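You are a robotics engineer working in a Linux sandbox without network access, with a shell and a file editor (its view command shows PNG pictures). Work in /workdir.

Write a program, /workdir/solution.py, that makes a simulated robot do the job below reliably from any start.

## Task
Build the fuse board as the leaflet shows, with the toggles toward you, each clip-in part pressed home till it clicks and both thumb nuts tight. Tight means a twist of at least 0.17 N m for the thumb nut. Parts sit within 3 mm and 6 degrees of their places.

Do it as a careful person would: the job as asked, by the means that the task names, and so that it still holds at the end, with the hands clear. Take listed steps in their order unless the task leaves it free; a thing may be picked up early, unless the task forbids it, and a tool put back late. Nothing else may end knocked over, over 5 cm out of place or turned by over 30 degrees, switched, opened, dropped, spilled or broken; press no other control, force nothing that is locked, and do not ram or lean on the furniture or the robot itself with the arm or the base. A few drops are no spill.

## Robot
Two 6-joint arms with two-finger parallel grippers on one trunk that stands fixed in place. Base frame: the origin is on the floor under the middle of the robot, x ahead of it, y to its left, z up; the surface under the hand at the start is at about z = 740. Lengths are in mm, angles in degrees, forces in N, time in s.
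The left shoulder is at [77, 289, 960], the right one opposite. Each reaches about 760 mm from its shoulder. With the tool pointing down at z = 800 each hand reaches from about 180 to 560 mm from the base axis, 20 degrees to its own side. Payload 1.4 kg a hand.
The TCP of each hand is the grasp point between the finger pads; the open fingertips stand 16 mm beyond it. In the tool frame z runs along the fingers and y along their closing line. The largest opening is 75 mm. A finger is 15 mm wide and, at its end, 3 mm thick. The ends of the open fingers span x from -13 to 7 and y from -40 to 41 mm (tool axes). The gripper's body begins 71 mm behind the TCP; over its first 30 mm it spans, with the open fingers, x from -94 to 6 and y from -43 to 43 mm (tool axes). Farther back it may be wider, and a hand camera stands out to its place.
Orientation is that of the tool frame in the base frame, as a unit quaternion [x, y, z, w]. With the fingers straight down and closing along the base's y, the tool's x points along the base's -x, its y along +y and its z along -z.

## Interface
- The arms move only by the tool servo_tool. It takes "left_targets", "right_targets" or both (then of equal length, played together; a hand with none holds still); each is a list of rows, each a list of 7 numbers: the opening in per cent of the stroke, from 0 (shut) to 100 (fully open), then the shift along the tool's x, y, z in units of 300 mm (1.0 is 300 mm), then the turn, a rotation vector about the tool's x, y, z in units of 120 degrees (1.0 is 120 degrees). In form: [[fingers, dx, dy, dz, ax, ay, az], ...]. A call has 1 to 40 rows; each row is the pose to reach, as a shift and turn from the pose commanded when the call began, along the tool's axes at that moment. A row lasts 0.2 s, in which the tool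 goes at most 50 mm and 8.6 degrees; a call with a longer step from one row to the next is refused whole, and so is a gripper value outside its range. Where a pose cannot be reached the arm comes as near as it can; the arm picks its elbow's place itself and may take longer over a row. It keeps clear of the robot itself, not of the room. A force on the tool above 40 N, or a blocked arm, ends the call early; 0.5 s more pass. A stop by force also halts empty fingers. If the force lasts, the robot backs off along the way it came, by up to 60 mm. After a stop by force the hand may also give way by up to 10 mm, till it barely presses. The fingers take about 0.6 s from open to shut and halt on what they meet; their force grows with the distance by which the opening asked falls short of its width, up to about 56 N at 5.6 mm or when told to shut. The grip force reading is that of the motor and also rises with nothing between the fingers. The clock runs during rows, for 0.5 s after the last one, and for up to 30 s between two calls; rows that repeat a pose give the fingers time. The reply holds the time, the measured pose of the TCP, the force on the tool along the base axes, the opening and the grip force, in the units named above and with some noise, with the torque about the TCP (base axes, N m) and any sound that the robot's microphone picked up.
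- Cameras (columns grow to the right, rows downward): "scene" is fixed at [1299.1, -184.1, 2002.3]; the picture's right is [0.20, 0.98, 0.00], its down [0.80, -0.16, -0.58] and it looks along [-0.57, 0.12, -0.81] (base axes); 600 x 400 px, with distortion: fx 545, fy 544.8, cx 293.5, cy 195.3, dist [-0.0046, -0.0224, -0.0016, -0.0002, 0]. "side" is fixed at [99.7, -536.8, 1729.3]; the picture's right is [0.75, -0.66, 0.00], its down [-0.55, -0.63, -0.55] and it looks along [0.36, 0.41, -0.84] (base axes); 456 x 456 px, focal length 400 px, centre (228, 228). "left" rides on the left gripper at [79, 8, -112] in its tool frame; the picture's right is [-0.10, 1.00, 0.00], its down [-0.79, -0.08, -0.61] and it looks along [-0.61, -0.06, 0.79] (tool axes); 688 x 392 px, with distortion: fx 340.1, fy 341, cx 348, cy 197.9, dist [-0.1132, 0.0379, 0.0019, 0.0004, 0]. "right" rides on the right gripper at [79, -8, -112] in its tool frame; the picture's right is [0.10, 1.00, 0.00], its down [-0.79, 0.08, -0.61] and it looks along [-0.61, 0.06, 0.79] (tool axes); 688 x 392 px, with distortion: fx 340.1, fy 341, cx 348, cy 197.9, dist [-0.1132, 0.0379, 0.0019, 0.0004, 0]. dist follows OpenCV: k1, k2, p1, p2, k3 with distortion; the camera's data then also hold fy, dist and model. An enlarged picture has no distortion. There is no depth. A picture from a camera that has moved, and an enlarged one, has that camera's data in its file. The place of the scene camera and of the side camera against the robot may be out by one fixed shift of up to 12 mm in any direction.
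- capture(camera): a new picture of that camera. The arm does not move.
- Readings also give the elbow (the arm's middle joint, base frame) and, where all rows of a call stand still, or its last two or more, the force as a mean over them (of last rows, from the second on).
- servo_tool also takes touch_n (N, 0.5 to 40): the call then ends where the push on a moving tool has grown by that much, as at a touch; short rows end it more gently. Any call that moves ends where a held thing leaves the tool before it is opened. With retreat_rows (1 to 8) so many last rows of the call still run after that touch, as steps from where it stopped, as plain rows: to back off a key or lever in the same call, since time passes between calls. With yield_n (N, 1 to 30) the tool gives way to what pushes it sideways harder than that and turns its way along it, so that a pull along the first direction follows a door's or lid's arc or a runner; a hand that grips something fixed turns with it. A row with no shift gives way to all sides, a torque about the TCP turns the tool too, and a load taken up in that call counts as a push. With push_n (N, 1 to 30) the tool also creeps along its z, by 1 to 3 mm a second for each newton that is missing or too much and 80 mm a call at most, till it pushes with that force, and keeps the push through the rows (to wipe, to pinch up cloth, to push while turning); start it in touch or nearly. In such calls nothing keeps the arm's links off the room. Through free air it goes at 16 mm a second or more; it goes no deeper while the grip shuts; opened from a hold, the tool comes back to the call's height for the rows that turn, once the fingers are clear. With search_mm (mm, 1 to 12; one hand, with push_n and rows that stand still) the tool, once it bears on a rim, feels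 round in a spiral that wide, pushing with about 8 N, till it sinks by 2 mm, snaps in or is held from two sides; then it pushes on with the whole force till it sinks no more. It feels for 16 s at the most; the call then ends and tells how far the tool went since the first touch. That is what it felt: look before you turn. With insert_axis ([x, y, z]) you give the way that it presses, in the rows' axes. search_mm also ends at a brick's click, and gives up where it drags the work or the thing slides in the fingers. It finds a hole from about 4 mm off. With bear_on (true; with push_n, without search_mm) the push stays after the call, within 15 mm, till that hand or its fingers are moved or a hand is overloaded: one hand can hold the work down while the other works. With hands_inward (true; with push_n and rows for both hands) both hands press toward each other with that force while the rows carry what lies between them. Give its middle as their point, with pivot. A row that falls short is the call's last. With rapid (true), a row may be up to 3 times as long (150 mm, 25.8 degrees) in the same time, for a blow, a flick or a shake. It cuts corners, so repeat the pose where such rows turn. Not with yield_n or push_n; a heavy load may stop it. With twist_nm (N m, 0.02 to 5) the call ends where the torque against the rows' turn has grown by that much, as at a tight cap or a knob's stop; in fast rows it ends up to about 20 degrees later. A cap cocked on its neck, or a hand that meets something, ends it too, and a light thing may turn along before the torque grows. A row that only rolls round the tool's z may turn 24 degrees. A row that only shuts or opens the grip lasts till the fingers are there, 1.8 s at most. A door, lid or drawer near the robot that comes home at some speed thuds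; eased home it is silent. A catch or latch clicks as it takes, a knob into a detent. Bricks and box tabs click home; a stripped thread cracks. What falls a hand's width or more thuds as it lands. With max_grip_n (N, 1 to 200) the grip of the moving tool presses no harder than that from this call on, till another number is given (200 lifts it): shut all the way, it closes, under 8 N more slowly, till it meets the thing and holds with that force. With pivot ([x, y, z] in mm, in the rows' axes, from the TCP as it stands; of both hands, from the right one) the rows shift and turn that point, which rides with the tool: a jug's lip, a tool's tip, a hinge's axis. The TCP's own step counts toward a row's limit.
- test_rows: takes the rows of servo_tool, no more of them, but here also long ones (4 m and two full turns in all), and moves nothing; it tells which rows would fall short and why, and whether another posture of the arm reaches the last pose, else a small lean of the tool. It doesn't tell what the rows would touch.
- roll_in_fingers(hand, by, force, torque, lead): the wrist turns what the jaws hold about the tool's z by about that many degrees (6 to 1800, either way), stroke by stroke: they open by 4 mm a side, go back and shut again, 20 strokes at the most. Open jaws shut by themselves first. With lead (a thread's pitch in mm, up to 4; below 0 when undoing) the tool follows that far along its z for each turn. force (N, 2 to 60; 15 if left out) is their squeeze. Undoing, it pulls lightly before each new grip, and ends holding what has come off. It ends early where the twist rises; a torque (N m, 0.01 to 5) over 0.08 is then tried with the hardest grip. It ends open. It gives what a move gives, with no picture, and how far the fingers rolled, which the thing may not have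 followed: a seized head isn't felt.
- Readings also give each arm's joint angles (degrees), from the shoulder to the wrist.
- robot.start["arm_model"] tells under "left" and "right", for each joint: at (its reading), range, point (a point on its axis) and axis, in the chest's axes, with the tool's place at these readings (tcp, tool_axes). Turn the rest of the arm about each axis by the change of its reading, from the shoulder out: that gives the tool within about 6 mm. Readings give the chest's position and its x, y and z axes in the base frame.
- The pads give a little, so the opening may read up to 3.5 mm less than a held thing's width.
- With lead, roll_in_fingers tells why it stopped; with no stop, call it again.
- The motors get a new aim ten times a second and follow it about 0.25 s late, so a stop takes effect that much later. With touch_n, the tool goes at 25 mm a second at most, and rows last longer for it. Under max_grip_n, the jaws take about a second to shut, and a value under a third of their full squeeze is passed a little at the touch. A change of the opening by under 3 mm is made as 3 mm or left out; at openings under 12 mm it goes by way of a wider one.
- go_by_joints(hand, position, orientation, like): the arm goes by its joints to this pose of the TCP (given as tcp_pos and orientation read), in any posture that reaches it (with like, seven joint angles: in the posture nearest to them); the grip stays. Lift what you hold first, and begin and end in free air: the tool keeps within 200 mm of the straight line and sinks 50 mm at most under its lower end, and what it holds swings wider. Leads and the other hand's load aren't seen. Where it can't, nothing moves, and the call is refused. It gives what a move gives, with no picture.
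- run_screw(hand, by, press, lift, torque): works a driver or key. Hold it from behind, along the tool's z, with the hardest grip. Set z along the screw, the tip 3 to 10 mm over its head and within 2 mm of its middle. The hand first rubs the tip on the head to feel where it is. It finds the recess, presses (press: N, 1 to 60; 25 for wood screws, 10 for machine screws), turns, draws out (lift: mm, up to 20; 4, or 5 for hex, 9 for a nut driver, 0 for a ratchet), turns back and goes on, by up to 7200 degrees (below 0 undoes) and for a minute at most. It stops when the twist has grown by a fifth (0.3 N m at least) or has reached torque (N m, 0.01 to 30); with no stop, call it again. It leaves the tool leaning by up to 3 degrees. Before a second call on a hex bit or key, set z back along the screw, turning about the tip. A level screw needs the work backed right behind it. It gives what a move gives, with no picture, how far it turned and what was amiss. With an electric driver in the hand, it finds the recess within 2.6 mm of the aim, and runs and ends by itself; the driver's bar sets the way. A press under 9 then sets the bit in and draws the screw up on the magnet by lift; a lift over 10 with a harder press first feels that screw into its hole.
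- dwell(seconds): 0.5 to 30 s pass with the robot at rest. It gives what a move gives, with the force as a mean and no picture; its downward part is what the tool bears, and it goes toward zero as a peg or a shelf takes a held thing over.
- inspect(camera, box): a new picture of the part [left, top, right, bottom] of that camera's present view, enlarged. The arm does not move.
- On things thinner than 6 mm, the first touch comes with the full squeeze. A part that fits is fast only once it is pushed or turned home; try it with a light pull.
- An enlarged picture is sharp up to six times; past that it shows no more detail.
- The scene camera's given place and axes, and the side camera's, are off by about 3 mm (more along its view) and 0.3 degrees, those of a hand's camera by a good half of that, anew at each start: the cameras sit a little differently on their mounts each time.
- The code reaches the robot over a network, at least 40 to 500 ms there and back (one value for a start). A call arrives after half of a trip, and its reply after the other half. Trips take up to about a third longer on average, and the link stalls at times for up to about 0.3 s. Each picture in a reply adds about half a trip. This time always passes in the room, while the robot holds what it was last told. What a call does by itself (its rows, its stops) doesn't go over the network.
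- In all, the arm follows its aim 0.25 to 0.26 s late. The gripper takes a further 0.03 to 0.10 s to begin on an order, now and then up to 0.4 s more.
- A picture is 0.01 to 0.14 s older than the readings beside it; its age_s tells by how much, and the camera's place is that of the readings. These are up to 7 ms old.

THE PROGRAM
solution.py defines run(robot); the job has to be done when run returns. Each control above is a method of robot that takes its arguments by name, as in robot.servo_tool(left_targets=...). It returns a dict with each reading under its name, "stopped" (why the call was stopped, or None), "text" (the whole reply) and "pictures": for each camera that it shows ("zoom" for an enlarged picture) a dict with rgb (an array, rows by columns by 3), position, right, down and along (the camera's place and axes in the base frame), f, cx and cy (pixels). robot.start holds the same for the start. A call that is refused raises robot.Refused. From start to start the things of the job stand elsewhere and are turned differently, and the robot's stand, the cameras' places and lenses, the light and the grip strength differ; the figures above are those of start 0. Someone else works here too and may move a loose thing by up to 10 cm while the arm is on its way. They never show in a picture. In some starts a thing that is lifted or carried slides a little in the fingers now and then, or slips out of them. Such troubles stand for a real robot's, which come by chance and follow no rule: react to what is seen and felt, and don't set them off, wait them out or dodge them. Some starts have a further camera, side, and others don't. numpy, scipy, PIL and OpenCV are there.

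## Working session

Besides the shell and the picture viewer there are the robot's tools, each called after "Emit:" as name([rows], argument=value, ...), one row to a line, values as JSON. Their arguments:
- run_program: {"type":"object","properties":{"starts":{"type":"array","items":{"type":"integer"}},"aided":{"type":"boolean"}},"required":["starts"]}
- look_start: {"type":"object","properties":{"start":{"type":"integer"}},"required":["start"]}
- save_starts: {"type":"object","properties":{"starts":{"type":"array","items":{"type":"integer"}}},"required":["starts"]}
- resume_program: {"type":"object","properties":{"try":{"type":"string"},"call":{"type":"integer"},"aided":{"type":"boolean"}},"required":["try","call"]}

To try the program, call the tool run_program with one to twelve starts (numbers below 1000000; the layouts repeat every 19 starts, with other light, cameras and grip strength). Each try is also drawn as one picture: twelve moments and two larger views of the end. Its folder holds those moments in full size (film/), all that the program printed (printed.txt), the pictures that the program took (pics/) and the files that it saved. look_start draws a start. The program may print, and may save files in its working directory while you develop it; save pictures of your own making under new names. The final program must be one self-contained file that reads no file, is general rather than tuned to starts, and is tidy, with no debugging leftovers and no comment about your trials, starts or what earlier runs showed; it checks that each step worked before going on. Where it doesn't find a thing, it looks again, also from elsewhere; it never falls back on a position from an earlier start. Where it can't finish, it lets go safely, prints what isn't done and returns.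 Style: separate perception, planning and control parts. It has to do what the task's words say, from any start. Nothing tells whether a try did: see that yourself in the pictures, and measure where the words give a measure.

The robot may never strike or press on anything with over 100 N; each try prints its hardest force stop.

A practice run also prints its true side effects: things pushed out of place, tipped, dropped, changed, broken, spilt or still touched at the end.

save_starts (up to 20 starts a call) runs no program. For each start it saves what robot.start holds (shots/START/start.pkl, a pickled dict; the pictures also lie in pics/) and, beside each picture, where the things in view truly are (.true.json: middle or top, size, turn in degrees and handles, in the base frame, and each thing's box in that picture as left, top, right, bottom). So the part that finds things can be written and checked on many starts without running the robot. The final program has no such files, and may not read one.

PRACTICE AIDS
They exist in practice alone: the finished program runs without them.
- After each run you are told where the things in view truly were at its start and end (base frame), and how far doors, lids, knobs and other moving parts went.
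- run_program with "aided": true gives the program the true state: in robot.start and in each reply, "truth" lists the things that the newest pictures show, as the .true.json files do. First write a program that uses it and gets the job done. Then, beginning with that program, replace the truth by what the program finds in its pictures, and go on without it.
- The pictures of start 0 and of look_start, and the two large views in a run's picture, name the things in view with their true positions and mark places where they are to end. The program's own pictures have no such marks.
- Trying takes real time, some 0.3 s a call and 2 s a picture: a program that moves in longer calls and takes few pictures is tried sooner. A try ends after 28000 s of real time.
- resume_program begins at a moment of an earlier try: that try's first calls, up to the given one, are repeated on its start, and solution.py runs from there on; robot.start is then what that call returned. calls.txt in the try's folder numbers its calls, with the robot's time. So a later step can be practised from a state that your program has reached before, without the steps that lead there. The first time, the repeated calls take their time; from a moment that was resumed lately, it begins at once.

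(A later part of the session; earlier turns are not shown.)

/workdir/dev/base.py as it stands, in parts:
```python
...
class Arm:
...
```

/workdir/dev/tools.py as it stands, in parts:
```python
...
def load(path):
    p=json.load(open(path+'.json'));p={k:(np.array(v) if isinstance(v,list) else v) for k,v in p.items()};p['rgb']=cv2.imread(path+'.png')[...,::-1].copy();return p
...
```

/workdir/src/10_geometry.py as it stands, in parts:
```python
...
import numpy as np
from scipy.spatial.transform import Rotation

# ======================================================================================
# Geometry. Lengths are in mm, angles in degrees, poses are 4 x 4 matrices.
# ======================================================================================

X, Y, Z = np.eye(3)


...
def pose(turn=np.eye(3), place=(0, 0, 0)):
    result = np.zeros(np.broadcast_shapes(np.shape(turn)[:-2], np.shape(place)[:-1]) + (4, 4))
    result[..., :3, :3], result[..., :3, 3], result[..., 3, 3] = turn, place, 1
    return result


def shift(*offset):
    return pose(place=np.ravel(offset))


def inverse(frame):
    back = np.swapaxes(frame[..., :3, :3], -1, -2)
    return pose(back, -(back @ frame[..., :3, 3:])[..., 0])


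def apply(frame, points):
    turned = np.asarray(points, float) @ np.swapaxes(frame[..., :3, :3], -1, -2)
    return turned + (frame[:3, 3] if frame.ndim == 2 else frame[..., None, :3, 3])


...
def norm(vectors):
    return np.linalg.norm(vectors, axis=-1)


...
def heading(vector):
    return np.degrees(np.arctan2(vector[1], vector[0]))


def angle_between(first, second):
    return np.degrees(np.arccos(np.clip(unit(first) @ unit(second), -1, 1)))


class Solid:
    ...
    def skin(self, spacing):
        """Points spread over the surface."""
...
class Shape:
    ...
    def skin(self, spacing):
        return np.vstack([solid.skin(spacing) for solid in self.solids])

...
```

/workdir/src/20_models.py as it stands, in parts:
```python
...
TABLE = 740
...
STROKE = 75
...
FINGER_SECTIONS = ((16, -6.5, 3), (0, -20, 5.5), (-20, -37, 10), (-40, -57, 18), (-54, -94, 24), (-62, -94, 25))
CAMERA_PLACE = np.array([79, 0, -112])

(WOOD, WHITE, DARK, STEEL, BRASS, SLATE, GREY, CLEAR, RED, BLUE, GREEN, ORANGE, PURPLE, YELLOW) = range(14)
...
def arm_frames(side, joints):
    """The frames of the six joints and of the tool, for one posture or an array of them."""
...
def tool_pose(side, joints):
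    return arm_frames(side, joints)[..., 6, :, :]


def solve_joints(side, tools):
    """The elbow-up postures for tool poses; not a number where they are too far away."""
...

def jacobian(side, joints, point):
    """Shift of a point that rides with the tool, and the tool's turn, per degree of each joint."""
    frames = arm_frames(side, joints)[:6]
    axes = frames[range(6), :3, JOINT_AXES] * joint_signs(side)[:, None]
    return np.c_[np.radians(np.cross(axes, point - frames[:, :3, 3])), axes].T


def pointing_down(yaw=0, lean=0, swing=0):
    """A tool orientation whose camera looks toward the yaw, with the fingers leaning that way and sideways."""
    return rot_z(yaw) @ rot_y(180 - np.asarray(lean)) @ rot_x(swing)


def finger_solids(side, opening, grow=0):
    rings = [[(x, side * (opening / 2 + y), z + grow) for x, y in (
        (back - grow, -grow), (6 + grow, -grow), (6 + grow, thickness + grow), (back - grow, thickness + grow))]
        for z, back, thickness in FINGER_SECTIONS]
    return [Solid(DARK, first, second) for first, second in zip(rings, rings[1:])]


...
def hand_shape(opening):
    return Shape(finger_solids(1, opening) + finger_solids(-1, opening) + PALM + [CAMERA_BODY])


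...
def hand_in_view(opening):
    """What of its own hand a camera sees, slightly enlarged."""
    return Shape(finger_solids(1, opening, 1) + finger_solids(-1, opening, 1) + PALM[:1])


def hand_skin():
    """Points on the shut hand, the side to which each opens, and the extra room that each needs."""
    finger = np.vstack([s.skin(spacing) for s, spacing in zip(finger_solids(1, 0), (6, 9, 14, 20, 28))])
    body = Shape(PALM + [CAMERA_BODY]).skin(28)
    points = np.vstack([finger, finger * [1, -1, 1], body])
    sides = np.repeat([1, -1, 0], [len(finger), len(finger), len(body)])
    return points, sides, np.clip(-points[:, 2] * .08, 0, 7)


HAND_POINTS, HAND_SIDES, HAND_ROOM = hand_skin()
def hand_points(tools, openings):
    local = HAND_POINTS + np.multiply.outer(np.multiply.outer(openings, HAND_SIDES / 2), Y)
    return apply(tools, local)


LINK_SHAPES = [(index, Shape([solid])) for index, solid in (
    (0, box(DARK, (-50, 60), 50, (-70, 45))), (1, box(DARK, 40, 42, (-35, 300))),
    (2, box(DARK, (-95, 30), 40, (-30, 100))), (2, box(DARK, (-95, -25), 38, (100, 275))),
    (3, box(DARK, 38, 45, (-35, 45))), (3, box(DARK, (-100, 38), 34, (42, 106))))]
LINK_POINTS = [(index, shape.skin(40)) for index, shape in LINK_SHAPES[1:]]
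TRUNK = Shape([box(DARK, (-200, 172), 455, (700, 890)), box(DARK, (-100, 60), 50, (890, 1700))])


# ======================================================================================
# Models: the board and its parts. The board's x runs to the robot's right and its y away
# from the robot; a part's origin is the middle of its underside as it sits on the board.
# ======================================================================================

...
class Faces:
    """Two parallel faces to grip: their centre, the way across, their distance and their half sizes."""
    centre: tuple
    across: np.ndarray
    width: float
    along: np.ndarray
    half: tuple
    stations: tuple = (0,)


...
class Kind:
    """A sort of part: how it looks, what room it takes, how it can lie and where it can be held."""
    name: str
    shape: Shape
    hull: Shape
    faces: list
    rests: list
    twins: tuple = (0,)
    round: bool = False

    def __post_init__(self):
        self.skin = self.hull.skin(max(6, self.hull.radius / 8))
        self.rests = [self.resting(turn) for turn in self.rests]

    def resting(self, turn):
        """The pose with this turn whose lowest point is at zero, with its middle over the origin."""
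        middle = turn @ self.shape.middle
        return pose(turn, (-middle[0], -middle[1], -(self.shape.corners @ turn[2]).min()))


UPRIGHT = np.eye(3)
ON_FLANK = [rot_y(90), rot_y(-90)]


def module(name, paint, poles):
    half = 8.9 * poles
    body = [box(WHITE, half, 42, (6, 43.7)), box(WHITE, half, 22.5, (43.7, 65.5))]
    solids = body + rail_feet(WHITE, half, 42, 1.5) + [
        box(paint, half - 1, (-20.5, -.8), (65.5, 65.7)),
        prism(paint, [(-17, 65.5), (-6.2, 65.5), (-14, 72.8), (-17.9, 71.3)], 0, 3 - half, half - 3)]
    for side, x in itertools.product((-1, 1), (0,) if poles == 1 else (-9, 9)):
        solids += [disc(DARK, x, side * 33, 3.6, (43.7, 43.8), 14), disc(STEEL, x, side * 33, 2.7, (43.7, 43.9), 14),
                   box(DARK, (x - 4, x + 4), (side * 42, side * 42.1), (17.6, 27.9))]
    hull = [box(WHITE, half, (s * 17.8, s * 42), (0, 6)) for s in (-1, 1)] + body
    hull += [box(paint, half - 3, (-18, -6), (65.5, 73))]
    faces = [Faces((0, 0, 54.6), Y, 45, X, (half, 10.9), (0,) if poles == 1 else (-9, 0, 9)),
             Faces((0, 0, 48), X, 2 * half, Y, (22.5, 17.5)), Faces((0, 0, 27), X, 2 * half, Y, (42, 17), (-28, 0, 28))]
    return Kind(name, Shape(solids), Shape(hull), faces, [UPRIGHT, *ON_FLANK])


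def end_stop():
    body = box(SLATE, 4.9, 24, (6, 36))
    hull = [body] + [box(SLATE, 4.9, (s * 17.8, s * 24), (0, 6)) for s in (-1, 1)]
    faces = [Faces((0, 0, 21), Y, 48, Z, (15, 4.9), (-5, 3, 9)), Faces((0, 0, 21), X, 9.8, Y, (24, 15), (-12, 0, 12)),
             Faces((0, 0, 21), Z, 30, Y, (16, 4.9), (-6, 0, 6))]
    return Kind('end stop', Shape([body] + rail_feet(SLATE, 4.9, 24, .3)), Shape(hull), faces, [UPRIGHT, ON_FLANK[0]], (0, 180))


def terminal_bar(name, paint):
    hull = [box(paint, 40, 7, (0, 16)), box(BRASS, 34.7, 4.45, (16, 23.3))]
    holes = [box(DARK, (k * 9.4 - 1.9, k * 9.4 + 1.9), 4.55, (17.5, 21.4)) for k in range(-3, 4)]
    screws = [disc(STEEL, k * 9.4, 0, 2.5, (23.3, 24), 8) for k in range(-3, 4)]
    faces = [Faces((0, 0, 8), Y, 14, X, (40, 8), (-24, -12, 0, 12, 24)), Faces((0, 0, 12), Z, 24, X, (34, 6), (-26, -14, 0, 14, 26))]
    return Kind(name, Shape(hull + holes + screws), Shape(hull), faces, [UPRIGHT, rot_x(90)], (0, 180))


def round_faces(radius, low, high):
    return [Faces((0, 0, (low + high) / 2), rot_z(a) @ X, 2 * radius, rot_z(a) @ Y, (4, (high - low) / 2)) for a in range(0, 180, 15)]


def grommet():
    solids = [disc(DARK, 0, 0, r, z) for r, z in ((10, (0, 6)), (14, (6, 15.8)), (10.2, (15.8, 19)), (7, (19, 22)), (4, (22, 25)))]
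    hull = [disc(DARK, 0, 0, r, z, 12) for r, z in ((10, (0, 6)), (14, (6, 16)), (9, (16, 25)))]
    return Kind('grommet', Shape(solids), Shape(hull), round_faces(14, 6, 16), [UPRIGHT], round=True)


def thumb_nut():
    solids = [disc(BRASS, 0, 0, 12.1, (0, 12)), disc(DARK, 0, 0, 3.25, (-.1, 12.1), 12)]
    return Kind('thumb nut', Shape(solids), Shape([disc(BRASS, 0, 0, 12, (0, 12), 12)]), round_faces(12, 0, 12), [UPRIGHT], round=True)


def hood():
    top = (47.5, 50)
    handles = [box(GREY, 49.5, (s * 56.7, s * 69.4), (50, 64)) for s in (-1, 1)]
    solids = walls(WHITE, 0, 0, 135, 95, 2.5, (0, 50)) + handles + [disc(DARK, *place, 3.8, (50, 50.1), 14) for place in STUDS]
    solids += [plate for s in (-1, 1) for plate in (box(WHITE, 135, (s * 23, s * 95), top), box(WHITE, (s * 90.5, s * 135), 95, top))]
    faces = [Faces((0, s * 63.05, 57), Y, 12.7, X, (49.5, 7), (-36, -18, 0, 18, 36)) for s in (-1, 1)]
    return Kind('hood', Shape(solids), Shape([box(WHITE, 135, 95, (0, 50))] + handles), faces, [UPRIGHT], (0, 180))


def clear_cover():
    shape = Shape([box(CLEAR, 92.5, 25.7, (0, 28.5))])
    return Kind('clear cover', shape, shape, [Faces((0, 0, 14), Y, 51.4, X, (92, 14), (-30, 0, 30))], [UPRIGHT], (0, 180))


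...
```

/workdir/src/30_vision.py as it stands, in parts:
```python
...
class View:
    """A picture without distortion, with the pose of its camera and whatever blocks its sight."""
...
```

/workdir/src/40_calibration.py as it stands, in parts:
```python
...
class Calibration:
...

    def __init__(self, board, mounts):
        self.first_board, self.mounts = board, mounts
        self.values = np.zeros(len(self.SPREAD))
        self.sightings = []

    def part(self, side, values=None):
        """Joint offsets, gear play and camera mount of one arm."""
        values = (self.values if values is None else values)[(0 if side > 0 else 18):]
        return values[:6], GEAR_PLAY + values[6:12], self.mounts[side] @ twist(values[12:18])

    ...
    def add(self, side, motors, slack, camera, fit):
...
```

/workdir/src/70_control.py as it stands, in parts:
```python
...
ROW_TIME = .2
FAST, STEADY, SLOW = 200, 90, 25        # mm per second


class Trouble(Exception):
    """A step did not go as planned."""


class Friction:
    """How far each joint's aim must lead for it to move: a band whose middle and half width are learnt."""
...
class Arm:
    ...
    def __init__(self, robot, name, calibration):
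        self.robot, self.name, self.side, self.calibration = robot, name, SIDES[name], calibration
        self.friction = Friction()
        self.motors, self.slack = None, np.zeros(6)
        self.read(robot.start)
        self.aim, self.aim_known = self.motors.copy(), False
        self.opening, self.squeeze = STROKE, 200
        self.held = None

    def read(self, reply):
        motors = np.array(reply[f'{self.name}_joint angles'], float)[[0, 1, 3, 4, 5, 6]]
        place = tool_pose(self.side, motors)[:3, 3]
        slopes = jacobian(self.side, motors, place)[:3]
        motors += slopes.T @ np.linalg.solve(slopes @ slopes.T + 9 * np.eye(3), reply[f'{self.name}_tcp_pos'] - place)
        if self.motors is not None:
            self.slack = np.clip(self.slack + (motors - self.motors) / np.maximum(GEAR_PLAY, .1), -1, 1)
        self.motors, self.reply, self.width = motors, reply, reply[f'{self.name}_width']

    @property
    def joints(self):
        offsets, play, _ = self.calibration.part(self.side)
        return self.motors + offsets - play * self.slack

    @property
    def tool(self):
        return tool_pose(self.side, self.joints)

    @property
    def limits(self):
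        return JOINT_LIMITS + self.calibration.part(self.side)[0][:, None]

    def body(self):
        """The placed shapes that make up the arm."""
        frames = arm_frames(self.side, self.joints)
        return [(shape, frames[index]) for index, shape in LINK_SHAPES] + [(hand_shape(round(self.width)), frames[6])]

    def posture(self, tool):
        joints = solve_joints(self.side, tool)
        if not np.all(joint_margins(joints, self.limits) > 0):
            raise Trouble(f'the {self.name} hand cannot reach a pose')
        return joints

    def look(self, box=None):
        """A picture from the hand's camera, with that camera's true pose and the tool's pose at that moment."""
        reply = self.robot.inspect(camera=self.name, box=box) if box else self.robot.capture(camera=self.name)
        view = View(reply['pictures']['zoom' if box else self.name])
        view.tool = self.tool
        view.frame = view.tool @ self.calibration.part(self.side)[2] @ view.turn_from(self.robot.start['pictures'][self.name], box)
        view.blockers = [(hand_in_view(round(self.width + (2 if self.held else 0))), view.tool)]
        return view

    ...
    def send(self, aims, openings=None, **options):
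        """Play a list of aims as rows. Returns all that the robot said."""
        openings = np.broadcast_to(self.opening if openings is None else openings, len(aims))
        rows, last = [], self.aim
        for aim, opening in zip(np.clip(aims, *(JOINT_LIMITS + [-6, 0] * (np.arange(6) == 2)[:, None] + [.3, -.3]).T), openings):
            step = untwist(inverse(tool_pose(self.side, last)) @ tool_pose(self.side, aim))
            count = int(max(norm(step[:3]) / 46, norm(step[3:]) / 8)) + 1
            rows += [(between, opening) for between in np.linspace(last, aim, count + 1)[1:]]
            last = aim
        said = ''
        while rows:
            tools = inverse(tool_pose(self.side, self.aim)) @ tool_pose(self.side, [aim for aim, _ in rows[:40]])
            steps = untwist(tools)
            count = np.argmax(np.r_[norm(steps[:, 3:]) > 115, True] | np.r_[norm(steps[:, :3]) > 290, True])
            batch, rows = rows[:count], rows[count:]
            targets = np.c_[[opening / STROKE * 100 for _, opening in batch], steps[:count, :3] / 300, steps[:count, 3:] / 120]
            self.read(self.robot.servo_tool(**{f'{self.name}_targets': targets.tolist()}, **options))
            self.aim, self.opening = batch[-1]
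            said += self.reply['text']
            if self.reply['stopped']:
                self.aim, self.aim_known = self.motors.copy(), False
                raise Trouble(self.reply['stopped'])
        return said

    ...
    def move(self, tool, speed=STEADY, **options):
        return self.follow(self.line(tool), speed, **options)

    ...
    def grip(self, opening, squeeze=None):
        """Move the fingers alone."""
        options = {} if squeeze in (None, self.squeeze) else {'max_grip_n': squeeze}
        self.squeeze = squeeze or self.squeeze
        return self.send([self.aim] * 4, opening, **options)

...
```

```bash
cd /workdir; cat > /tmp/t.py <<'E'
exec(open('/workdir/dev/tools.py').read())
np.set_printoptions(precision=3)
for n,side in SIDES.items():
    R=[]
    for s in range(19):
        st=pickle.load(open(f'shots/{s}/start.pkl','rb'))
        a=Arm(type('R',(),{'start':st}),n,None)
        M=inverse(tool_pose(side,a.motors))@View(st['pictures'][n]).frame
        R.append(np.r_[M[:3,3],Rotation.from_matrix(M[:3,:3]).as_euler('ZYZ',degrees=True)])
    print(n,np.mean(R,0),np.std(R,0))
print({k:v for k,v in st['arm_model']['left'].items()} if isinstance(st['arm_model']['left'],dict) else st['arm_model'])
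for s in range(19):
    st=pickle.load(open(f'shots/{s}/start.pkl','rb'));print(s,st['left_tcp_pos'],st['right_tcp_pos'],st['pictures']['scene']['position'],round(st['pictures']['scene']['f']),st['pictures']['side']['position'] if 'side' in st['pictures'] else '')
E
python3 /tmp/t.py
```

```text
left [  78.881    7.909 -111.71  -174.419   37.713  -89.992] [0.465 0.448 0.18  0.081 0.047 0.086]
right [  79.082   -7.771 -112.149  174.374   37.705  -89.974] [0.267 0.348 0.117 0.082 0.067 0.09 ]
{'at': [28.16, 10.17, 0.0, 91.82, 77.2, 89.66, 27.31], 'range': [[-148.0, 173.0], [-88.0, 118.0], [0.0, 0.0], [2.0, 175.0], [-88.0, 88.0], [2.0, 178.0], [-118.0, 118.0]], 'point': [[60.0, 300.0, -40.9], [77.6, 290.5, 0.0], [77.6, 290.5, 0.0], [118.7, 268.5, 259.9], [341.0, 149.6, 267.7], [376.7, 130.4, 194.2], [342.2, 148.7, 158.4]], 'axis': [[0.0, 0.0, -1.0], [0.472, 0.8816, 0.0], [0.0, 0.0, 0.0], [0.472, 0.8816, 0.0], [0.472, 0.8816, 0.0], [0.8815, -0.4719, 0.0141], [-0.0097, 0.0119, 0.9999]], 'slides': [False, False, False, False, False, False, False], 'tcp': [299.5, 147.8, 27.0], 'tool_axes': [[-0.9998, 0.0149, -0.0098], [0.015, 0.9998, -0.0117], [0.0097, -0.0119, -0.9999]]}
0 [314.4, 108.4, 987.9] [255.3, -470.6, 983.2] [1299.1 -184.1 2002.3] 545 [  99.7 -536.8 1729.3]
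1 [262.2, 80.9, 1017.7] [241.2, -487.2, 982.5] [ 761.4  639.4 1652.3] 372 [-446.1  851.2 2169.9]
2 [310.5, 121.5, 986.6] [265.3, -457.1, 1020.0] [ 867.1 -676.3 1519.9] 420 [ 257.3  815.4 1520.2]
3 [273.5, 20.9, 989.2] [216.2, -510.7, 984.2] [ 329.6 -815.  1554.4] 409 [ 820.6  585.7 1718.8]
4 [297.0, 399.0, 984.4] [206.5, -512.3, 985.5] [ 976.3  553.6 1685.6] 411 [ 253.7 -692.6 1685. ]
5 [260.2, 85.7, 987.4] [259.8, -471.2, 1018.6] [ 971.1 -369.3 1740.1] 447 [  -7.3  449.9 1740.3]
6 [316.0, 118.0, 986.7] [260.5, -470.1, 1025.7] [1285.   751.6 1720.4] 545 [   32.6 -1326.7  1956.4]
7 [264.2, 81.0, 987.2] [241.3, -487.2, 983.9] [  61.7 1198.3 1615.6] 545 [-194.9 1941.3 2053.9]
8 [279.2, 430.6, 985.7] [322.0, -229.7, 986.8] [1219.    42.4 1637.4] 510 [ 266.9 -815.2 1562. ]
9 [259.1, 93.3, 1018.7] [270.6, -456.3, 983.3] [1501.   780.6 1680.8] 545 [ -23.8  819.4 1497.6]
10 [274.5, 23.0, 990.1] [337.7, -298.0, 986.6] [ 193.4  710.4 1553.3] 395 [  -18.  -1131.5  1758.2]
11 [271.1, 46.6, 988.4] [213.7, -510.4, 1011.8] [1073.6 -469.9 1600.5] 418 [-168.1  994.6 2174.1]
12 [302.9, 386.0, 983.9] [192.2, -516.3, 984.0] [ 158.3  469.4 1719.8] 369 [ 330.  -736.  1738.4]
13 [298.8, 149.1, 988.5] [260.5, -460.0, 1015.9] [ 701.   609.3 1753.9] 380 [ 117.1  794.7 1493.7]
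14 [271.7, 47.2, 988.3] [219.2, -506.7, 984.5] [1180.2  822.4 1628.3] 545 [  69.8  626.3 1984.4]
15 [293.1, 406.1, 979.1] [290.6, -269.1, 986.3] [ -56.6 -848.  1965.9] 513 [ 892.9 -687.8 1710.3]
16 [297.6, 395.8, 986.0] [304.9, -253.4, 986.6] [1503.3  -20.5 1999.3] 545 [ 251.6 -956.2 1522.6]
17 [315.9, 107.0, 988.3] [250.4, -479.4, 982.8] [ 975.  -491.4 1732.1] 444 [ -45.6  840.7 1247. ]
18 [299.4, 147.9, 987.1] [282.7, -431.5, 984.6] [ 163.9  820.3 1571.8] 361 [ -41.7 1510.6 1851.2]
```

```bash
cd /workdir; python3 - <<'E'
import re
p='src/20_models.py';s=open(p).read()
s=s.replace("CAMERA_PLACE = np.array([79, 0, -112])\n","CAMERA_MOUNTS = {side: pose(rot_z(-174.4 * side) @ rot_y(37.71) @ rot_z(-90), (79, 7.85 * side, -111.93)) for side in (1, -1)}\n")
s=s.replace('''    half: tuple
    stations: tuple = (0,)
''','''    half: tuple
''')
s=s.replace('''    twins: tuple = (0,)
    round: bool = False

    def __post_init__(self):
''','''    twins: tuple = (0,)
    squeeze: float = 200

    def __post_init__(self):
        self.twins = pose(rot_z(self.twins))
''')
s=s.replace('''    faces = [Faces((0, 0, 54.6), Y, 45, X, (half, 10.9), (0,) if poles == 1 else (-9, 0, 9)),
             Faces((0, 0, 48), X, 2 * half, Y, (22.5, 17.5)), Faces((0, 0, 27), X, 2 * half, Y, (42, 17), (-28, 0, 28))]
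''','''    faces = [Faces((0, 0, 54.6), Y, 45, X, (half, 10.9)), Faces((0, 0, 48), X, 2 * half, Y, (22.5, 17.5)),
             Faces((0, 0, 25), X, 2 * half, Y, (42, 18.5))]
    faces += [Faces((0, s * 32, 21.85), Z, 43.7, X, (half - 1, 9.5)) for s in (-1, 1)]
''')
s=s.replace('''    faces = [Faces((0, 0, 21), Y, 48, Z, (15, 4.9), (-5, 3, 9)), Faces((0, 0, 21), X, 9.8, Y, (24, 15), (-12, 0, 12)),
             Faces((0, 0, 21), Z, 30, Y, (16, 4.9), (-6, 0, 6))]
''','''    faces = [Faces((0, 0, 19), Y, 48, Z, (17, 4.9)), Faces((0, 0, 21), X, 9.8, Y, (24, 15)), Faces((0, 0, 21), Z, 30, Y, (16, 4.9))]
''')
s=s.replace("Faces((0, 0, 8), Y, 14, X, (40, 8), (-24, -12, 0, 12, 24)), Faces((0, 0, 12), Z, 24, X, (34, 6), (-26, -14, 0, 14, 26))","Faces((0, 0, 8), Y, 14, X, (40, 8)), Faces((0, 0, 11.8), Z, 23.6, X, (34.7, 5))")
s=s.replace('''    return [Faces((0, 0, (low + high) / 2), rot_z(a) @ X, 2 * radius, rot_z(a) @ Y, (4, (high - low) / 2)) for a in range(0, 180, 15)]''','''    return [Faces((0, 0, (low + high) / 2), Y, 2 * radius, X, (3, (high - low) / 2))]''')
s=s.replace("round_faces(14, 6, 16), [UPRIGHT], round=True)","round_faces(14, 6, 16), [UPRIGHT], ALL_ROUND, 25)")
s=s.replace("round_faces(12, 0, 12), [UPRIGHT], round=True)","round_faces(12, 0, 12), [UPRIGHT], ALL_ROUND)")
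s=s.replace("ON_FLANK = [rot_y(90), rot_y(-90)]\n","ON_FLANK = [rot_y(90), rot_y(-90)]\nALL_ROUND = range(0, 360, 15)\n")
s=s.replace("(49.5, 7), (-36, -18, 0, 18, 36))","(49.5, 7))").replace("(92, 14), (-30, 0, 30))], [UPRIGHT], (0, 180))","(92, 14))], [UPRIGHT], (0, 180), 20)")
s=s.replace("zip(finger_solids(1, 0), (6, 9, 14, 20, 28))","zip(finger_solids(1, 0), (4.5, 8, 14, 22, 28))")
s=s.replace('''def jacobian(side''','''def joint_margins(joints, limits):
    """How far each joint is from its nearer limit; below zero where there is no posture."""
    return np.nan_to_num(np.minimum(joints - limits[:, 0], limits[:, 1] - joints), nan=-90)


def jacobian(side''')
open(p,'w').write(s)
p='src/40_calibration.py';s=open(p).read()
s=s.replace('''    def __init__(self, board, mounts):
        self.first_board, self.mounts = board, mounts
''','''    def __init__(self, board):
        self.first_board = board
''').replace("self.mounts[side] @","CAMERA_MOUNTS[side] @")
open(p,'w').write(s)
E
cat > src/60_planning.py <<'E'


# ======================================================================================
# Planning: room, routes and viewpoints
# ======================================================================================

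FINGER_GAP = 6          # between each open finger and the part
ROUTE_ROOM = 22


def gaps(points, obstacles, limit):
    """How far points are from the table and from some placed shapes, up to a limit."""
    flat = points.reshape(-1, 3)
    result = np.minimum(flat[:, 2] - TABLE, limit)
    low, high = flat.min(0, initial=1e4), flat.max(0, initial=-1e4)
    for shape, frame in obstacles:
        corners = apply(frame, shape.corners)
        start, end = corners.min(0) - limit, corners.max(0) + limit
        if np.all(start < high) and np.all(end > low):
            near = np.nonzero(flat[:, 2] < end[2])[0]
            for axis in (1, 0):
                near = near[(flat[near, axis] > start[axis]) & (flat[near, axis] < end[axis])]
            result[near] = np.minimum(result[near], shape.gaps(apply(inverse(frame), flat[near]), limit))
    return result.reshape(points.shape[:-1])


def clearances(arm, postures, openings, obstacles, limit, load=None):
    """The room round an arm in each of some postures, with each of its openings and any points that it carries."""
    result = np.zeros(len(postures))
    openings = np.broadcast_to(openings, (len(postures), np.shape(openings)[-1]))
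    for start in range(0, len(postures), 100):
        chunk = slice(start, start + 100)
        frames = arm_frames(arm.side, postures[chunk])
        points = [hand_points(frames[:, 6], column) for column in openings[chunk].T]
        room = [HAND_ROOM] * len(points) + [np.full(len(skin), 8) for _, skin in LINK_POINTS]
        points += [apply(frames[:, index], skin) for index, skin in LINK_POINTS]
        if load is not None:
            points, room = points + [apply(frames[:, 6], load)], room + [np.zeros(len(load))]
        result[chunk] = (gaps(np.concatenate(points, 1), obstacles, limit + 8) - np.concatenate(room)).min(1)
    return np.minimum(result, limit)


def posture_costs(arm, postures):
    """Postures near a joint's limit cost more, those beyond it without end."""
    margins = joint_margins(postures, arm.limits)
    return np.where(margins.min(-1) > 2.5, np.sum(np.clip(1 - margins / 14, 0, 1) ** 2, -1) * 2, np.inf)


def plan_route(arm, start, goal, opening, obstacles, load=None):
    """Postures that lead from one posture to another with room to spare."""
    def room_along(path):
        dense = np.vstack([np.linspace(a, b, int(np.abs(b - a).max() / 3) + 2) for a, b in zip(path, path[1:])])
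        away = [np.abs(dense - end).max(1) for end in (start, goal)]
        needed = np.minimum(ROUTE_ROOM, np.minimum(*(room - 3 + .7 * far for room, far in zip(ends, away))))
        return np.min(clearances(arm, dense, [opening], obstacles, ROUTE_ROOM, load) - needed)

    def raised(posture, height):
        return solve_joints(arm.side, shift(height * Z) @ tool_pose(arm.side, posture))

    ends = clearances(arm, np.array([start, goal]), [opening], obstacles, ROUTE_ROOM, load)
    paths = [[]] + [[raised(start, height), raised(goal, height)] for height in (30, 70, 120)]
    paths += [[start + lift, goal + lift] for lift in np.outer((8, 16, 28), [0, -1, .3, .3, 0, 0])]
    random = np.random.default_rng(0)
    for spread in np.linspace(8, 35, 60):
        detour = random.normal(size=6) * spread - [0, spread, 0, 0, 0, 0]
        paths.append([start + share * (goal - start) + detour for share in random.uniform((0, .6), (.4, 1))])
    best, most = None, -12
    for path in paths:
        if all(joint_margins(via, arm.limits).min() > 1 for via in path):
            room = room_along([start, *path, goal])
            if room > most:
                best, most = path, room
            if room >= 0:
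                break
    if best is None:
        raise Trouble(f'the {arm.name} arm finds no free way')
    return [*best, goal]


def plan_viewpoint(arm, target, distance, obstacles, avoid=(), load=None):
    """A posture from which the hand's camera has a free sight of a point, from a side not yet used."""
    toward = heading(target[:2] - (60, 300 * arm.side))
    yaws, leans, stretches = (grid.ravel() for grid in np.meshgrid(np.arange(-100, 101, 20), np.arange(-24, 49, 12), (1, 1.2, 1.5, 2)))
    turns = pointing_down(toward + yaws, leans)
    eye, sight = CAMERA_MOUNTS[arm.side][:3, 3], rot_y(-22) @ Z
    tools = pose(turns, target - (turns @ (eye + np.outer(distance * stretches, sight))[..., None])[..., 0])
    postures = solve_joints(arm.side, tools)
    costs = posture_costs(arm, postures) + 3 * (stretches - 1) + (leans / 30) ** 2 + norm(postures - arm.joints) / 80
    eyes = tools[:, :3, 3] + turns @ eye
    for used in avoid:
        costs += 6 * np.clip(1 - angle_between(eyes - target, used - target) / 45, 0, 1)
    best = np.argsort(costs)[:min(60, np.isfinite(costs).sum())]
    room = clearances(arm, postures[best], [arm.opening], obstacles, 30, load)
    lines = target + np.linspace(.1, 1, 30)[:, None, None] * (eyes[best] - target)
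    hidden = gaps(lines, obstacles, 5).min(0) < 4
    costs = costs[best] + 4 * hidden + np.where(room > 18, (30 - room) / 12, np.inf)
    return postures[best[costs.argmin()]] if np.isfinite(costs).any() else None


# ======================================================================================
# Planning: grips, and how a part gets to its seat
# ======================================================================================

PAD = np.array([(x, 0, z) for z in range(-3, 16, 2) for x in range(5, -24, -2) if x > -6.5 - (16 - z) * .84])


@dataclass
class Grips:
    """Tool poses in a part's frame, the widths that they hold and what speaks against each."""
    tools: np.ndarray
    widths: np.ndarray
    costs: np.ndarray

    def __getitem__(self, index):
        return Grips(self.tools[index], self.widths[index], self.costs[index])


@functools.cache
def grips_of(kind):
    turns = (rot_y(np.arange(0, 360, 7.5))[:, None] @ rot_z([0, 180])).reshape(-1, 3, 3)
    fingers = np.vstack([solid.skin(12) for solid in finger_solids(1, 0)])
    found = []
    for faces in kind.faces:
        half = np.array(faces.half)
        spots = [np.linspace(-extent, extent, min(7, int(extent / 2.2) * 2 + 1)) * (extent > 3) for extent in half + [0, 1]]
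        tools = pose(turns[:, None], [(u, 0, v) for u in spots[0] for v in spots[1]]).reshape(-1, 4, 4) @ shift(1, 0, -9)
        pads = apply(tools, PAD)[..., ::2]
        touching = np.prod(np.clip((half - np.abs(pads)) / 3, 0, 1), -1)
        areas = 4 * touching.sum(1) * max(1, 8 / half[0])
        axes = pose(np.c_[faces.along, faces.across, np.cross(faces.along, faces.across)], faces.centre)
        middles = np.einsum('nk,nkc->nc', touching, pads) / (touching.sum(1)[:, None] + 1e-9)
        levers = np.abs(middles - apply(inverse(axes), kind.shape.middle)[::2]) / np.maximum(half, 12)
        keep = areas > 24
        tools, costs = axes @ tools[keep], 60 / areas[keep] + levers[keep] ** 2 @ [1, .2]
        points = np.vstack([(fingers + [0, faces.width / 2 + 3, 0]) * [1, s, 1] for s in (1, -1)] + [HAND_POINTS[HAND_SIDES == 0]])
        room = np.concatenate([kind.hull.gaps(apply(chunk, points).reshape(-1, 3), 4).reshape(len(chunk), -1).min(1)
                               for chunk in np.array_split(tools, 8)])
        found.append((tools[room > 2], np.full(np.sum(room > 2), faces.width), costs[room > 2]))
    return Grips(*map(np.concatenate, zip(*found)))


def reaching_costs(arm, tools):
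    """The postures for some grips from above with level fingers, and what each costs before obstacles are counted."""
    level = (np.abs(tools[..., 2, 1]) < .08) & (tools[..., 2, 2] < -.25)
    postures = np.full(level.shape + (6,), np.nan)
    postures[level] = solve_joints(arm.side, tools[level])
    lowest = (tools[..., 2, :3] @ hand_shape(STROKE).corners[-8:].T).min(-1) + tools[..., 2, 3]
    costs = posture_costs(arm, postures) + 1.5 * (1 + tools[..., 2, 2]) + (postures[..., 4] / 90 - 1) ** 2
    return postures, np.where(level & (lowest > TABLE + 8) & np.isfinite(costs), costs, np.inf)


def holding_costs(arm, grips, frames, obstacles):
    """What each grip costs an arm with the part at each of some poses."""
    postures, costs = reaching_costs(arm, frames[:, None] @ grips.tools)
    able = np.isfinite(costs + grips.costs)
    widths = np.broadcast_to(grips.widths, able.shape)[able]
    room = clearances(arm, postures[able], np.add.outer(widths, [-3, 2 * FINGER_GAP]), obstacles, 6)
    costs[able] += np.where(room > .8, 2 * (1 - room / 6) ** 2, np.inf)
    return costs + grips.costs


@dataclass
class Move:
    """Take a part with one arm and grip, then seat it, set it down, or hand it to the other arm's grip."""
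    cost: float
    action: str
    arm: object
    grip: Grips
    start: np.ndarray
    goal: np.ndarray
    second_grip: Grips = None


class Options:
    """The grips with which one arm can hold a part at a pose, each with the best of the part's equal turns."""

    def __init__(self, arm, grips, frames, costs):
        self.arm, self.index = arm, np.nonzero(np.isfinite(costs.min(0)))[0]
        self.grips = Grips(grips.tools, grips.widths, costs.min(0))[self.index]
        self.frames = frames[costs.argmin(0)][self.index]

    @classmethod
    def at(cls, arm, kind, grips, frame, obstacles):
        return cls(arm, grips, frame @ kind.twins, holding_costs(arm, grips, frame @ kind.twins, obstacles))


def plan_direct(kind, taking, seat, obstacles):
    grips = taking.grips
    costs = holding_costs(taking.arm, grips, seat @ kind.twins, obstacles)
    if np.isfinite(costs).any():
        twin, best = np.unravel_index(costs.argmin(), costs.shape)
        return Move(costs[twin, best], 'seat', taking.arm, grips[best], taking.frames[best], seat @ kind.twins[twin])


def plan_station(kind, taking, seating, stations, obstacles):
    """Set the part down where a grip that can seat it is to be had."""
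    legs, bound = (taking, seating), np.zeros(len(stations))
    for leg in legs:
        some = leg.grips[np.argsort(leg.grips.costs)[::len(leg.grips.costs) // 150 + 1]]
        bound += (reaching_costs(leg.arm, stations[:, None] @ some.tools)[1] + some.costs).min(1)
    moves = []
    for station in stations[np.argsort(bound)[:min(24, np.isfinite(bound).sum())]]:
        down, up = (holding_costs(leg.arm, leg.grips, station[None], obstacles)[0] for leg in legs)
        best = down.argmin()
        if np.isfinite(down[best] + up.min()):
            moves.append(Move(down[best] + up.min() + 1, 'set down', taking.arm, taking.grips[best], taking.frames[best], station))
        if len(moves) == 4:
            break
    return min(moves, key=lambda move: move.cost, default=None)


HANDOVER_POSES = pose(Rotation.random(1200, random_state=0).as_matrix()[:, None],
                      [(340, 0, 940), (410, 0, 940), (380, 80, 960), (380, -80, 960)]).reshape(-1, 4, 4)


def hands_room(first, second):
    """The room between two hands on one part while either opens and draws back."""
    room = np.inf
    for still, moving in ((first, second), (second, first)):
        points = np.vstack([hand_points(inverse(still.tools) @ moving.tools @ shift(0, 0, -back), moving.widths + gap)
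                            for back, gap in ((0, 0), (0, 2 * FINGER_GAP), (25, 2 * FINGER_GAP))])
        room = min(room, np.min(hand_shape(round(still.widths)).gaps(points, 20) - np.tile(HAND_ROOM, 3)))
    return room


def plan_handover(kind, taking, seating, obstacles):
    """Pass the part through the air to a grip of the other arm that can seat it."""
    def marks(grips):
        return apply(grips.tools, [(0, 0, 12), (-12, 0, -5), (-30, 0, -30), (-50, 0, -90), (84, 0, -118)]).swapaxes(0, 1)

    apart = np.array([norm(a[:, None] - b) for a, b in zip(marks(taking.grips), marks(seating.grips))])
    crowding = np.clip(1 - apart / np.array([28, 45, 90, 180, 110])[:, None, None], 0, 1)
    totals = taking.grips.costs[:, None] + seating.grips.costs + 12 * np.sum(crowding ** 2, 0)
    totals += np.random.default_rng(0).uniform(0, .6, totals.shape)
    moves = []
    for pair in np.argsort(totals, axis=None)[:400]:
        given, taken = np.unravel_index(pair, totals.shape)
        holds = ((taking.arm, taking.grips[given]), (seating.arm, seating.grips[taken]))
        room = hands_room(holds[0][1], holds[1][1])
        if room < 5:
            continue
        frames = HANDOVER_POSES @ shift(-kind.shape.middle)
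        postures = [solve_joints(arm.side, frames @ grip.tools) for arm, grip in holds]
        costs = sum(posture_costs(arm, joints) + norm((joints - arm.home) / [90, 90, 90, 150, 90, 150]) ** 2 / 2
                    for (arm, _), joints in zip(holds, postures))
        for best in np.argsort(costs)[:min(5, np.isfinite(costs).sum())]:
            links = [arm_links(arm.side, joints[best]) for (arm, _), joints in zip(holds, postures)]
            if all(clearances(arm, joints[best][None], [STROKE], obstacles + other, 25)[0] >= 25
                   for (arm, _), joints, other in zip(holds, postures, links[::-1])):
                cost = holds[0][1].costs + holds[1][1].costs + costs[best] + 8 / room + 1.5
                moves.append(Move(cost, 'hand over', taking.arm, holds[0][1], taking.frames[given], frames[best], holds[1][1]))
                break
        if len(moves) == 12:
            break
    return min(moves, key=lambda move: move.cost, default=None)


def free_stations(kind, region, obstacles):
    """Poses in which a part can lie by itself on the table, within an outline that is known to be table."""
    spots = np.array([(x, y, TABLE) for x in range(240, 620, 35) for y in range(-490, 491, 35)
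                      if cv2.pointPolygonTest(region, (x, y), True) > kind.shape.radius / 3], float)
    room = gaps(spots + [0, 0, 150], [], 1)
    room = np.min([gaps(spots + [0, 0, 150], [(shape, shift(0, 0, 150 - height) @ frame) for shape, frame in obstacles], 120)
                   for height in (5, 40)], 0)
    chosen = []
    for spot in spots[np.argsort(-room)][:np.sum(room > kind.shape.radius * .6 + 12)]:
        if all(norm(spot - other) > 65 for other in chosen):
            chosen.append(spot)
    yaws = range(0, 360, 15) if len(kind.twins) < 3 else range(0, 360, 30)
    stations = np.array([pose(rot_z(yaw), spot) @ rest for spot in chosen[:16] for yaw in yaws for rest in kind.rests]).reshape(-1, 4, 4)
    lifted = [(shape, shift(0, 0, 150) @ frame) for shape, frame in obstacles]
    return stations[gaps(apply(stations, kind.skin) + [0, 0, 150], lifted, 20).min(1, initial=20) > 15]
E
python3 - <<'E'
p='/workdir/src/20_models.py';s=open(p).read()
s=s.replace('''TRUNK = Shape''','''TRUNK = Shape''')
s=s.replace('''box(DARK, (-100, 60), 50, (890, 1700))])
''','''box(DARK, (-100, 60), 50, (890, 1700))])


def arm_links(side, joints):
    frames = arm_frames(side, joints)
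    return [(shape, frames[index]) for index, shape in LINK_SHAPES]
''')
open(p,'w').write(s)
E
```

```text
(no output)
```

```bash
cd /workdir; python3 - <<'E'
p='/workdir/src/60_planning.py';s=open(p).read()
s=s.replace('''    """How far points are from the table and from some placed shapes, up to a limit."""
    flat = points.reshape(-1, 3)
    result = np.minimum(flat[:, 2] - TABLE, limit)
''','''    """How far points are from some placed shapes, up to a limit."""
    flat = points.reshape(-1, 3)
    result = np.full(len(flat), float(limit))
''')
s=s.replace('''        result[chunk] = (gaps(np.concatenate(points, 1), obstacles, limit + 8) - np.concatenate(room)).min(1)
''','''        points = np.concatenate(points, 1)
        result[chunk] = (np.minimum(gaps(points, obstacles, limit + 8), points[..., 2] - TABLE) - np.concatenate(room)).min(1)
''')
s=s.replace('''    room = gaps(spots + [0, 0, 150], [], 1)
    room = np.min([gaps(spots + [0, 0, 150], [(shape, shift(0, 0, 150 - height) @ frame) for shape, frame in obstacles], 120)
                   for height in (5, 40)], 0)
''','''    room = gaps(spots + 5 * Z, obstacles, 120)
''')
s=s.replace('''    lifted = [(shape, shift(0, 0, 150) @ frame) for shape, frame in obstacles]
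    return stations[gaps(apply(stations, kind.skin) + [0, 0, 150], lifted, 20).min(1, initial=20) > 15]
''','''    return stations[gaps(apply(stations, kind.skin), obstacles, 20).min(1, initial=20) > 15]


def plan_move(kind, takings, arms, seat, region, obstacles):
    """The cheapest next move toward a seat, or none."""
    takings = [taking for taking in takings if len(taking.frames)]
    moves = [plan_direct(kind, taking, seat, obstacles) for taking in takings]
    if takings and not any(move and move.cost < 6 for move in moves):
        seatings = [Options.at(arm, kind, grips_of(kind), seat, obstacles) for arm in arms]
        stations = free_stations(kind, region, obstacles)
        for taking, seating in itertools.product(takings, (seating for seating in seatings if len(seating.frames))):
            moves.append(plan_station(kind, taking, seating, stations, obstacles))
            if taking.arm is not seating.arm and kind.shape.radius > 35:
                moves.append(plan_handover(kind, taking, seating, obstacles))
    return min(filter(None, moves), key=lambda move: move.cost, default=None)
''')
open(p,'w').write(s)
p='/workdir/src/70_control.py';s=open(p).read()
s=s.replace('''class Trouble(Exception):
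    """A step did not go as planned."""


''','')
s=s.replace('''        self.opening, self.squeeze = STROKE, 200
''','''        self.opening, self.squeeze = STROKE, 200
        self.home = solve_joints(self.side, pose(pointing_down(20 * self.side), (290, 400 * self.side, 985)))
''')
s=s.replace('''        frames = arm_frames(self.side, self.joints)
        return [(shape, frames[index]) for index, shape in LINK_SHAPES] + [(hand_shape(round(self.width)), frames[6])]
''','''        return arm_links(self.side, self.joints) + [(hand_shape(round(self.width)), self.tool)]
''')
s=s.replace('''        view.tool = self.tool
        view.frame = view.tool @ self.calibration.part(self.side)[2] @ view.turn_from(self.robot.start['pictures'][self.name], box)
        view.blockers = [(hand_in_view(round(self.width + (2 if self.held else 0))), view.tool)]
''','''        self.motors = solve_joints(self.side, view.frame @ inverse(CAMERA_MOUNTS[self.side]))
        view.frame = self.camera
        view.blockers = [(hand_in_view(round(self.width + (2 if self.held else 0))), self.tool)]
''')
s=s.replace('''    @property
    def limits(self):''','''    @property
    def camera(self):
        return self.tool @ self.calibration.part(self.side)[2]

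    @property
    def limits(self):''')
s=s.replace("with that camera's true pose and the tool's pose at that moment.","with that camera's true pose.")
s=s.replace("np.clip(aims, *(JOINT_LIMITS + [-6, 0] * (np.arange(6) == 2)[:, None] + [.3, -.3]).T)","np.clip(aims, *AIM_LIMITS.T)")
s=s.replace("FAST, STEADY","AIM_LIMITS = JOINT_LIMITS + [.3, -.3] - np.outer(np.arange(6) == 2, (6, 0))\nFAST, STEADY",1)
open(p,'w').write(s)
p='/workdir/src/10_geometry.py';s=open(p).read()
s=s.replace('''import Rotation

''','''import Rotation


class Trouble(Exception):
    """A step did not go as planned."""


''',1)
open(p,'w').write(s)
E
cat dev/fitparts.py | head -30; python3 - <<'E'
import json,glob
for s in range(19):
    T={}
    for f in glob.glob(f'/workdir/shots/{s}/pics/*.true.json'):
        for t in json.load(open(f))['things']: T[(t['name'],*t['centre'])]=t
    print(s,len(T),[(t['name'][:6],t['yaw'],t['tilt'],t['centre'][2]) for t in T.values() if 'switch' in t['name'] or t['tilt'] not in (0,90)])
E
```

```text
exec(open('/workdir/dev/tools.py').read())
def rests(shape,kind):
    Rs=[np.eye(3)] if kind=='up' else [rot_y(90),rot_y(-90)] if kind=='y' else [rot_x(90)]
    out=[]
    for R in Rs:
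        P=shape.corners@R.T;c=(P.min(0)+P.max(0))/2;out.append(pose(R,(-c[0],-c[1],-P[:,2].min())))
    return out
def find(v,shape,xy,kind,yaws,off):
    best=None
    for r in rests(shape,kind):
        for y in yaws:
            T=pose(rot_z(y),np.r_[xy,740]+off)@r
            b=max(2,int(v.f/300*1.3)) if v.frame[2,3]<1300 else 2
            T=coarse(v,shape,T,[5,5,5,2,2,2],2*b,n=3000);T=coarse(v,shape,T,[1.5,1.5,1.5,1,1,1],b,n=1500);T,sc=refine(v,shape,T,[3,3,3,2,2,2],steps=((2,8),(2,5)))
            if best is None or sc>best[0]: best=(sc,T)
    return best[1]
A='004_start0/pics/';B='005_start0/pics/';oR=np.array([3,14,8]);oL=np.array([2,0,0]);o0=np.zeros(3)
Q=lambda y:[y,y+90,y+180,y+270]
jobs={'brk':(module,MOD0,['L','ch'],[(A+'063_zoom',(446,-208),'up',[-77],oR),(A+'068_zoom',(446,-208),'up',[-77],oR),(B+'068_zoom',(506,-345),'up',[-84],oR),(A+'016_left',(446,-208),'up',[-77],oL)]),
'sw':(lambda p:module(p,BLUE,2),{**MOD0,'w':17.9,'tw':16.9,'lw':15},['L','ty0','ty1','ly0','ly1','ly2','ly3','lz','tw','lw'],[(A+'083_zoom',(370,-521),'y',Q(-96),oR),(B+'063_zoom',(704,-395),'y',Q(148),oR),('002_start0/pics/011_zoom',(370,-521),'y',Q(-96),oR)]),
'stop':(stop,STOP0,['L'],[(A+'073_zoom',(532,-199),'y',Q(172),oR),(A+'073_zoom',(600,-248),'y',Q(-64),oR),(B+'073_zoom',(532,-199),'y',Q(172),oR),(B+'053_zoom',(532,-199),'y',Q(172),oR)]),
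'bar':(bar,BAR0,['L'],[(A+'053_zoom',(338,-160),'x',Q(-74),oR),(A+'058_zoom',(338,-160),'x',Q(-74),oR),(A+'068_zoom',(338,-160),'x',Q(-74),oR)]),
'grom':(grommet,GROM0,['r','r0','z0'],[(A+'022_zoom',(357,4),'up',[0],oL),(A+'001_zoom',(357,4),'up',[0],o0)]),
'nut':(nut,NUT0,['r'],[(A+'027_zoom',(359.6,286.6),'up',[0],oL),(A+'036_zoom',(359.6,286.6),'up',[0],oL)]),
'hood':(hood,HOOD0,['x','t'],[(A+'003_zoom',(681,383),'up',[-62],o0),(A+'006_zoom',(681,383),'up',[-62],o0),(B+'033_left',(681,383),'up',[-62],oL),('002_start0/pics/010_zoom',(681,383),'up',[-62],oL)]),
}
ims=[]
for k in sys.argv[1:]:
    build,p,fixed,L=jobs[k];sh=build(p)
    views=[View(load('/workdir/runs/'+l[0])) for l in L]
0 16 [('red to', 148.0, 90, 758.0), ('blue t', -96.0, 90, 758.0)]
1 16 [('red to', 87.0, 90, 758.0), ('blue t', -135.0, 90, 758.0)]
2 16 [('red to', 155.0, 90, 758.0), ('blue t', 4.0, 90, 758.0)]
3 16 [('red to', 87.0, 90, 758.0), ('blue t', 36.0, 90, 758.0)]
4 16 [('red to', 17.0, 90, 758.0), ('blue t', -61.0, 0, 776.0)]
5 16 [('red to', -48.0, 90, 758.0), ('blue t', -120.0, 90, 758.0)]
6 16 [('red to', -33.0, 90, 758.0), ('blue t', -14.0, 90, 758.0)]
7 16 [('red to', 142.0, 0, 776.0), ('blue t', 125.0, 90, 758.0)]
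8 16 [('red to', 31.0, 90, 758.0), ('blue t', -51.0, 90, 758.0)]
9 16 [('red to', -46.0, 90, 758.0), ('blue t', 156.0, 90, 758.0)]
10 16 [('red to', -27.0, 90, 758.0), ('blue t', 67.0, 90, 758.0)]
11 16 [('red to', 139.0, 90, 758.0), ('blue t', 59.0, 90, 758.0)]
12 16 [('red to', -109.0, 0, 776.0), ('blue t', 86.0, 90, 758.0)]
13 16 [('red to', -171.0, 90, 758.0), ('blue t', 110.0, 90, 758.0)]
14 16 [('red to', -88.0, 90, 758.0), ('blue t', -53.0, 90, 758.0)]
15 16 [('red to', -69.0, 90, 758.0), ('blue t', -110.0, 90, 758.0)]
16 16 [('red to', -56.0, 90, 758.0), ('blue t', -150.0, 90, 758.0)]
17 16 [('red to', -89.0, 90, 758.0), ('blue t', -89.0, 90, 758.0)]
18 16 [('red to', 58.0, 90, 758.0), ('blue t', -72.0, 90, 758.0)]
```

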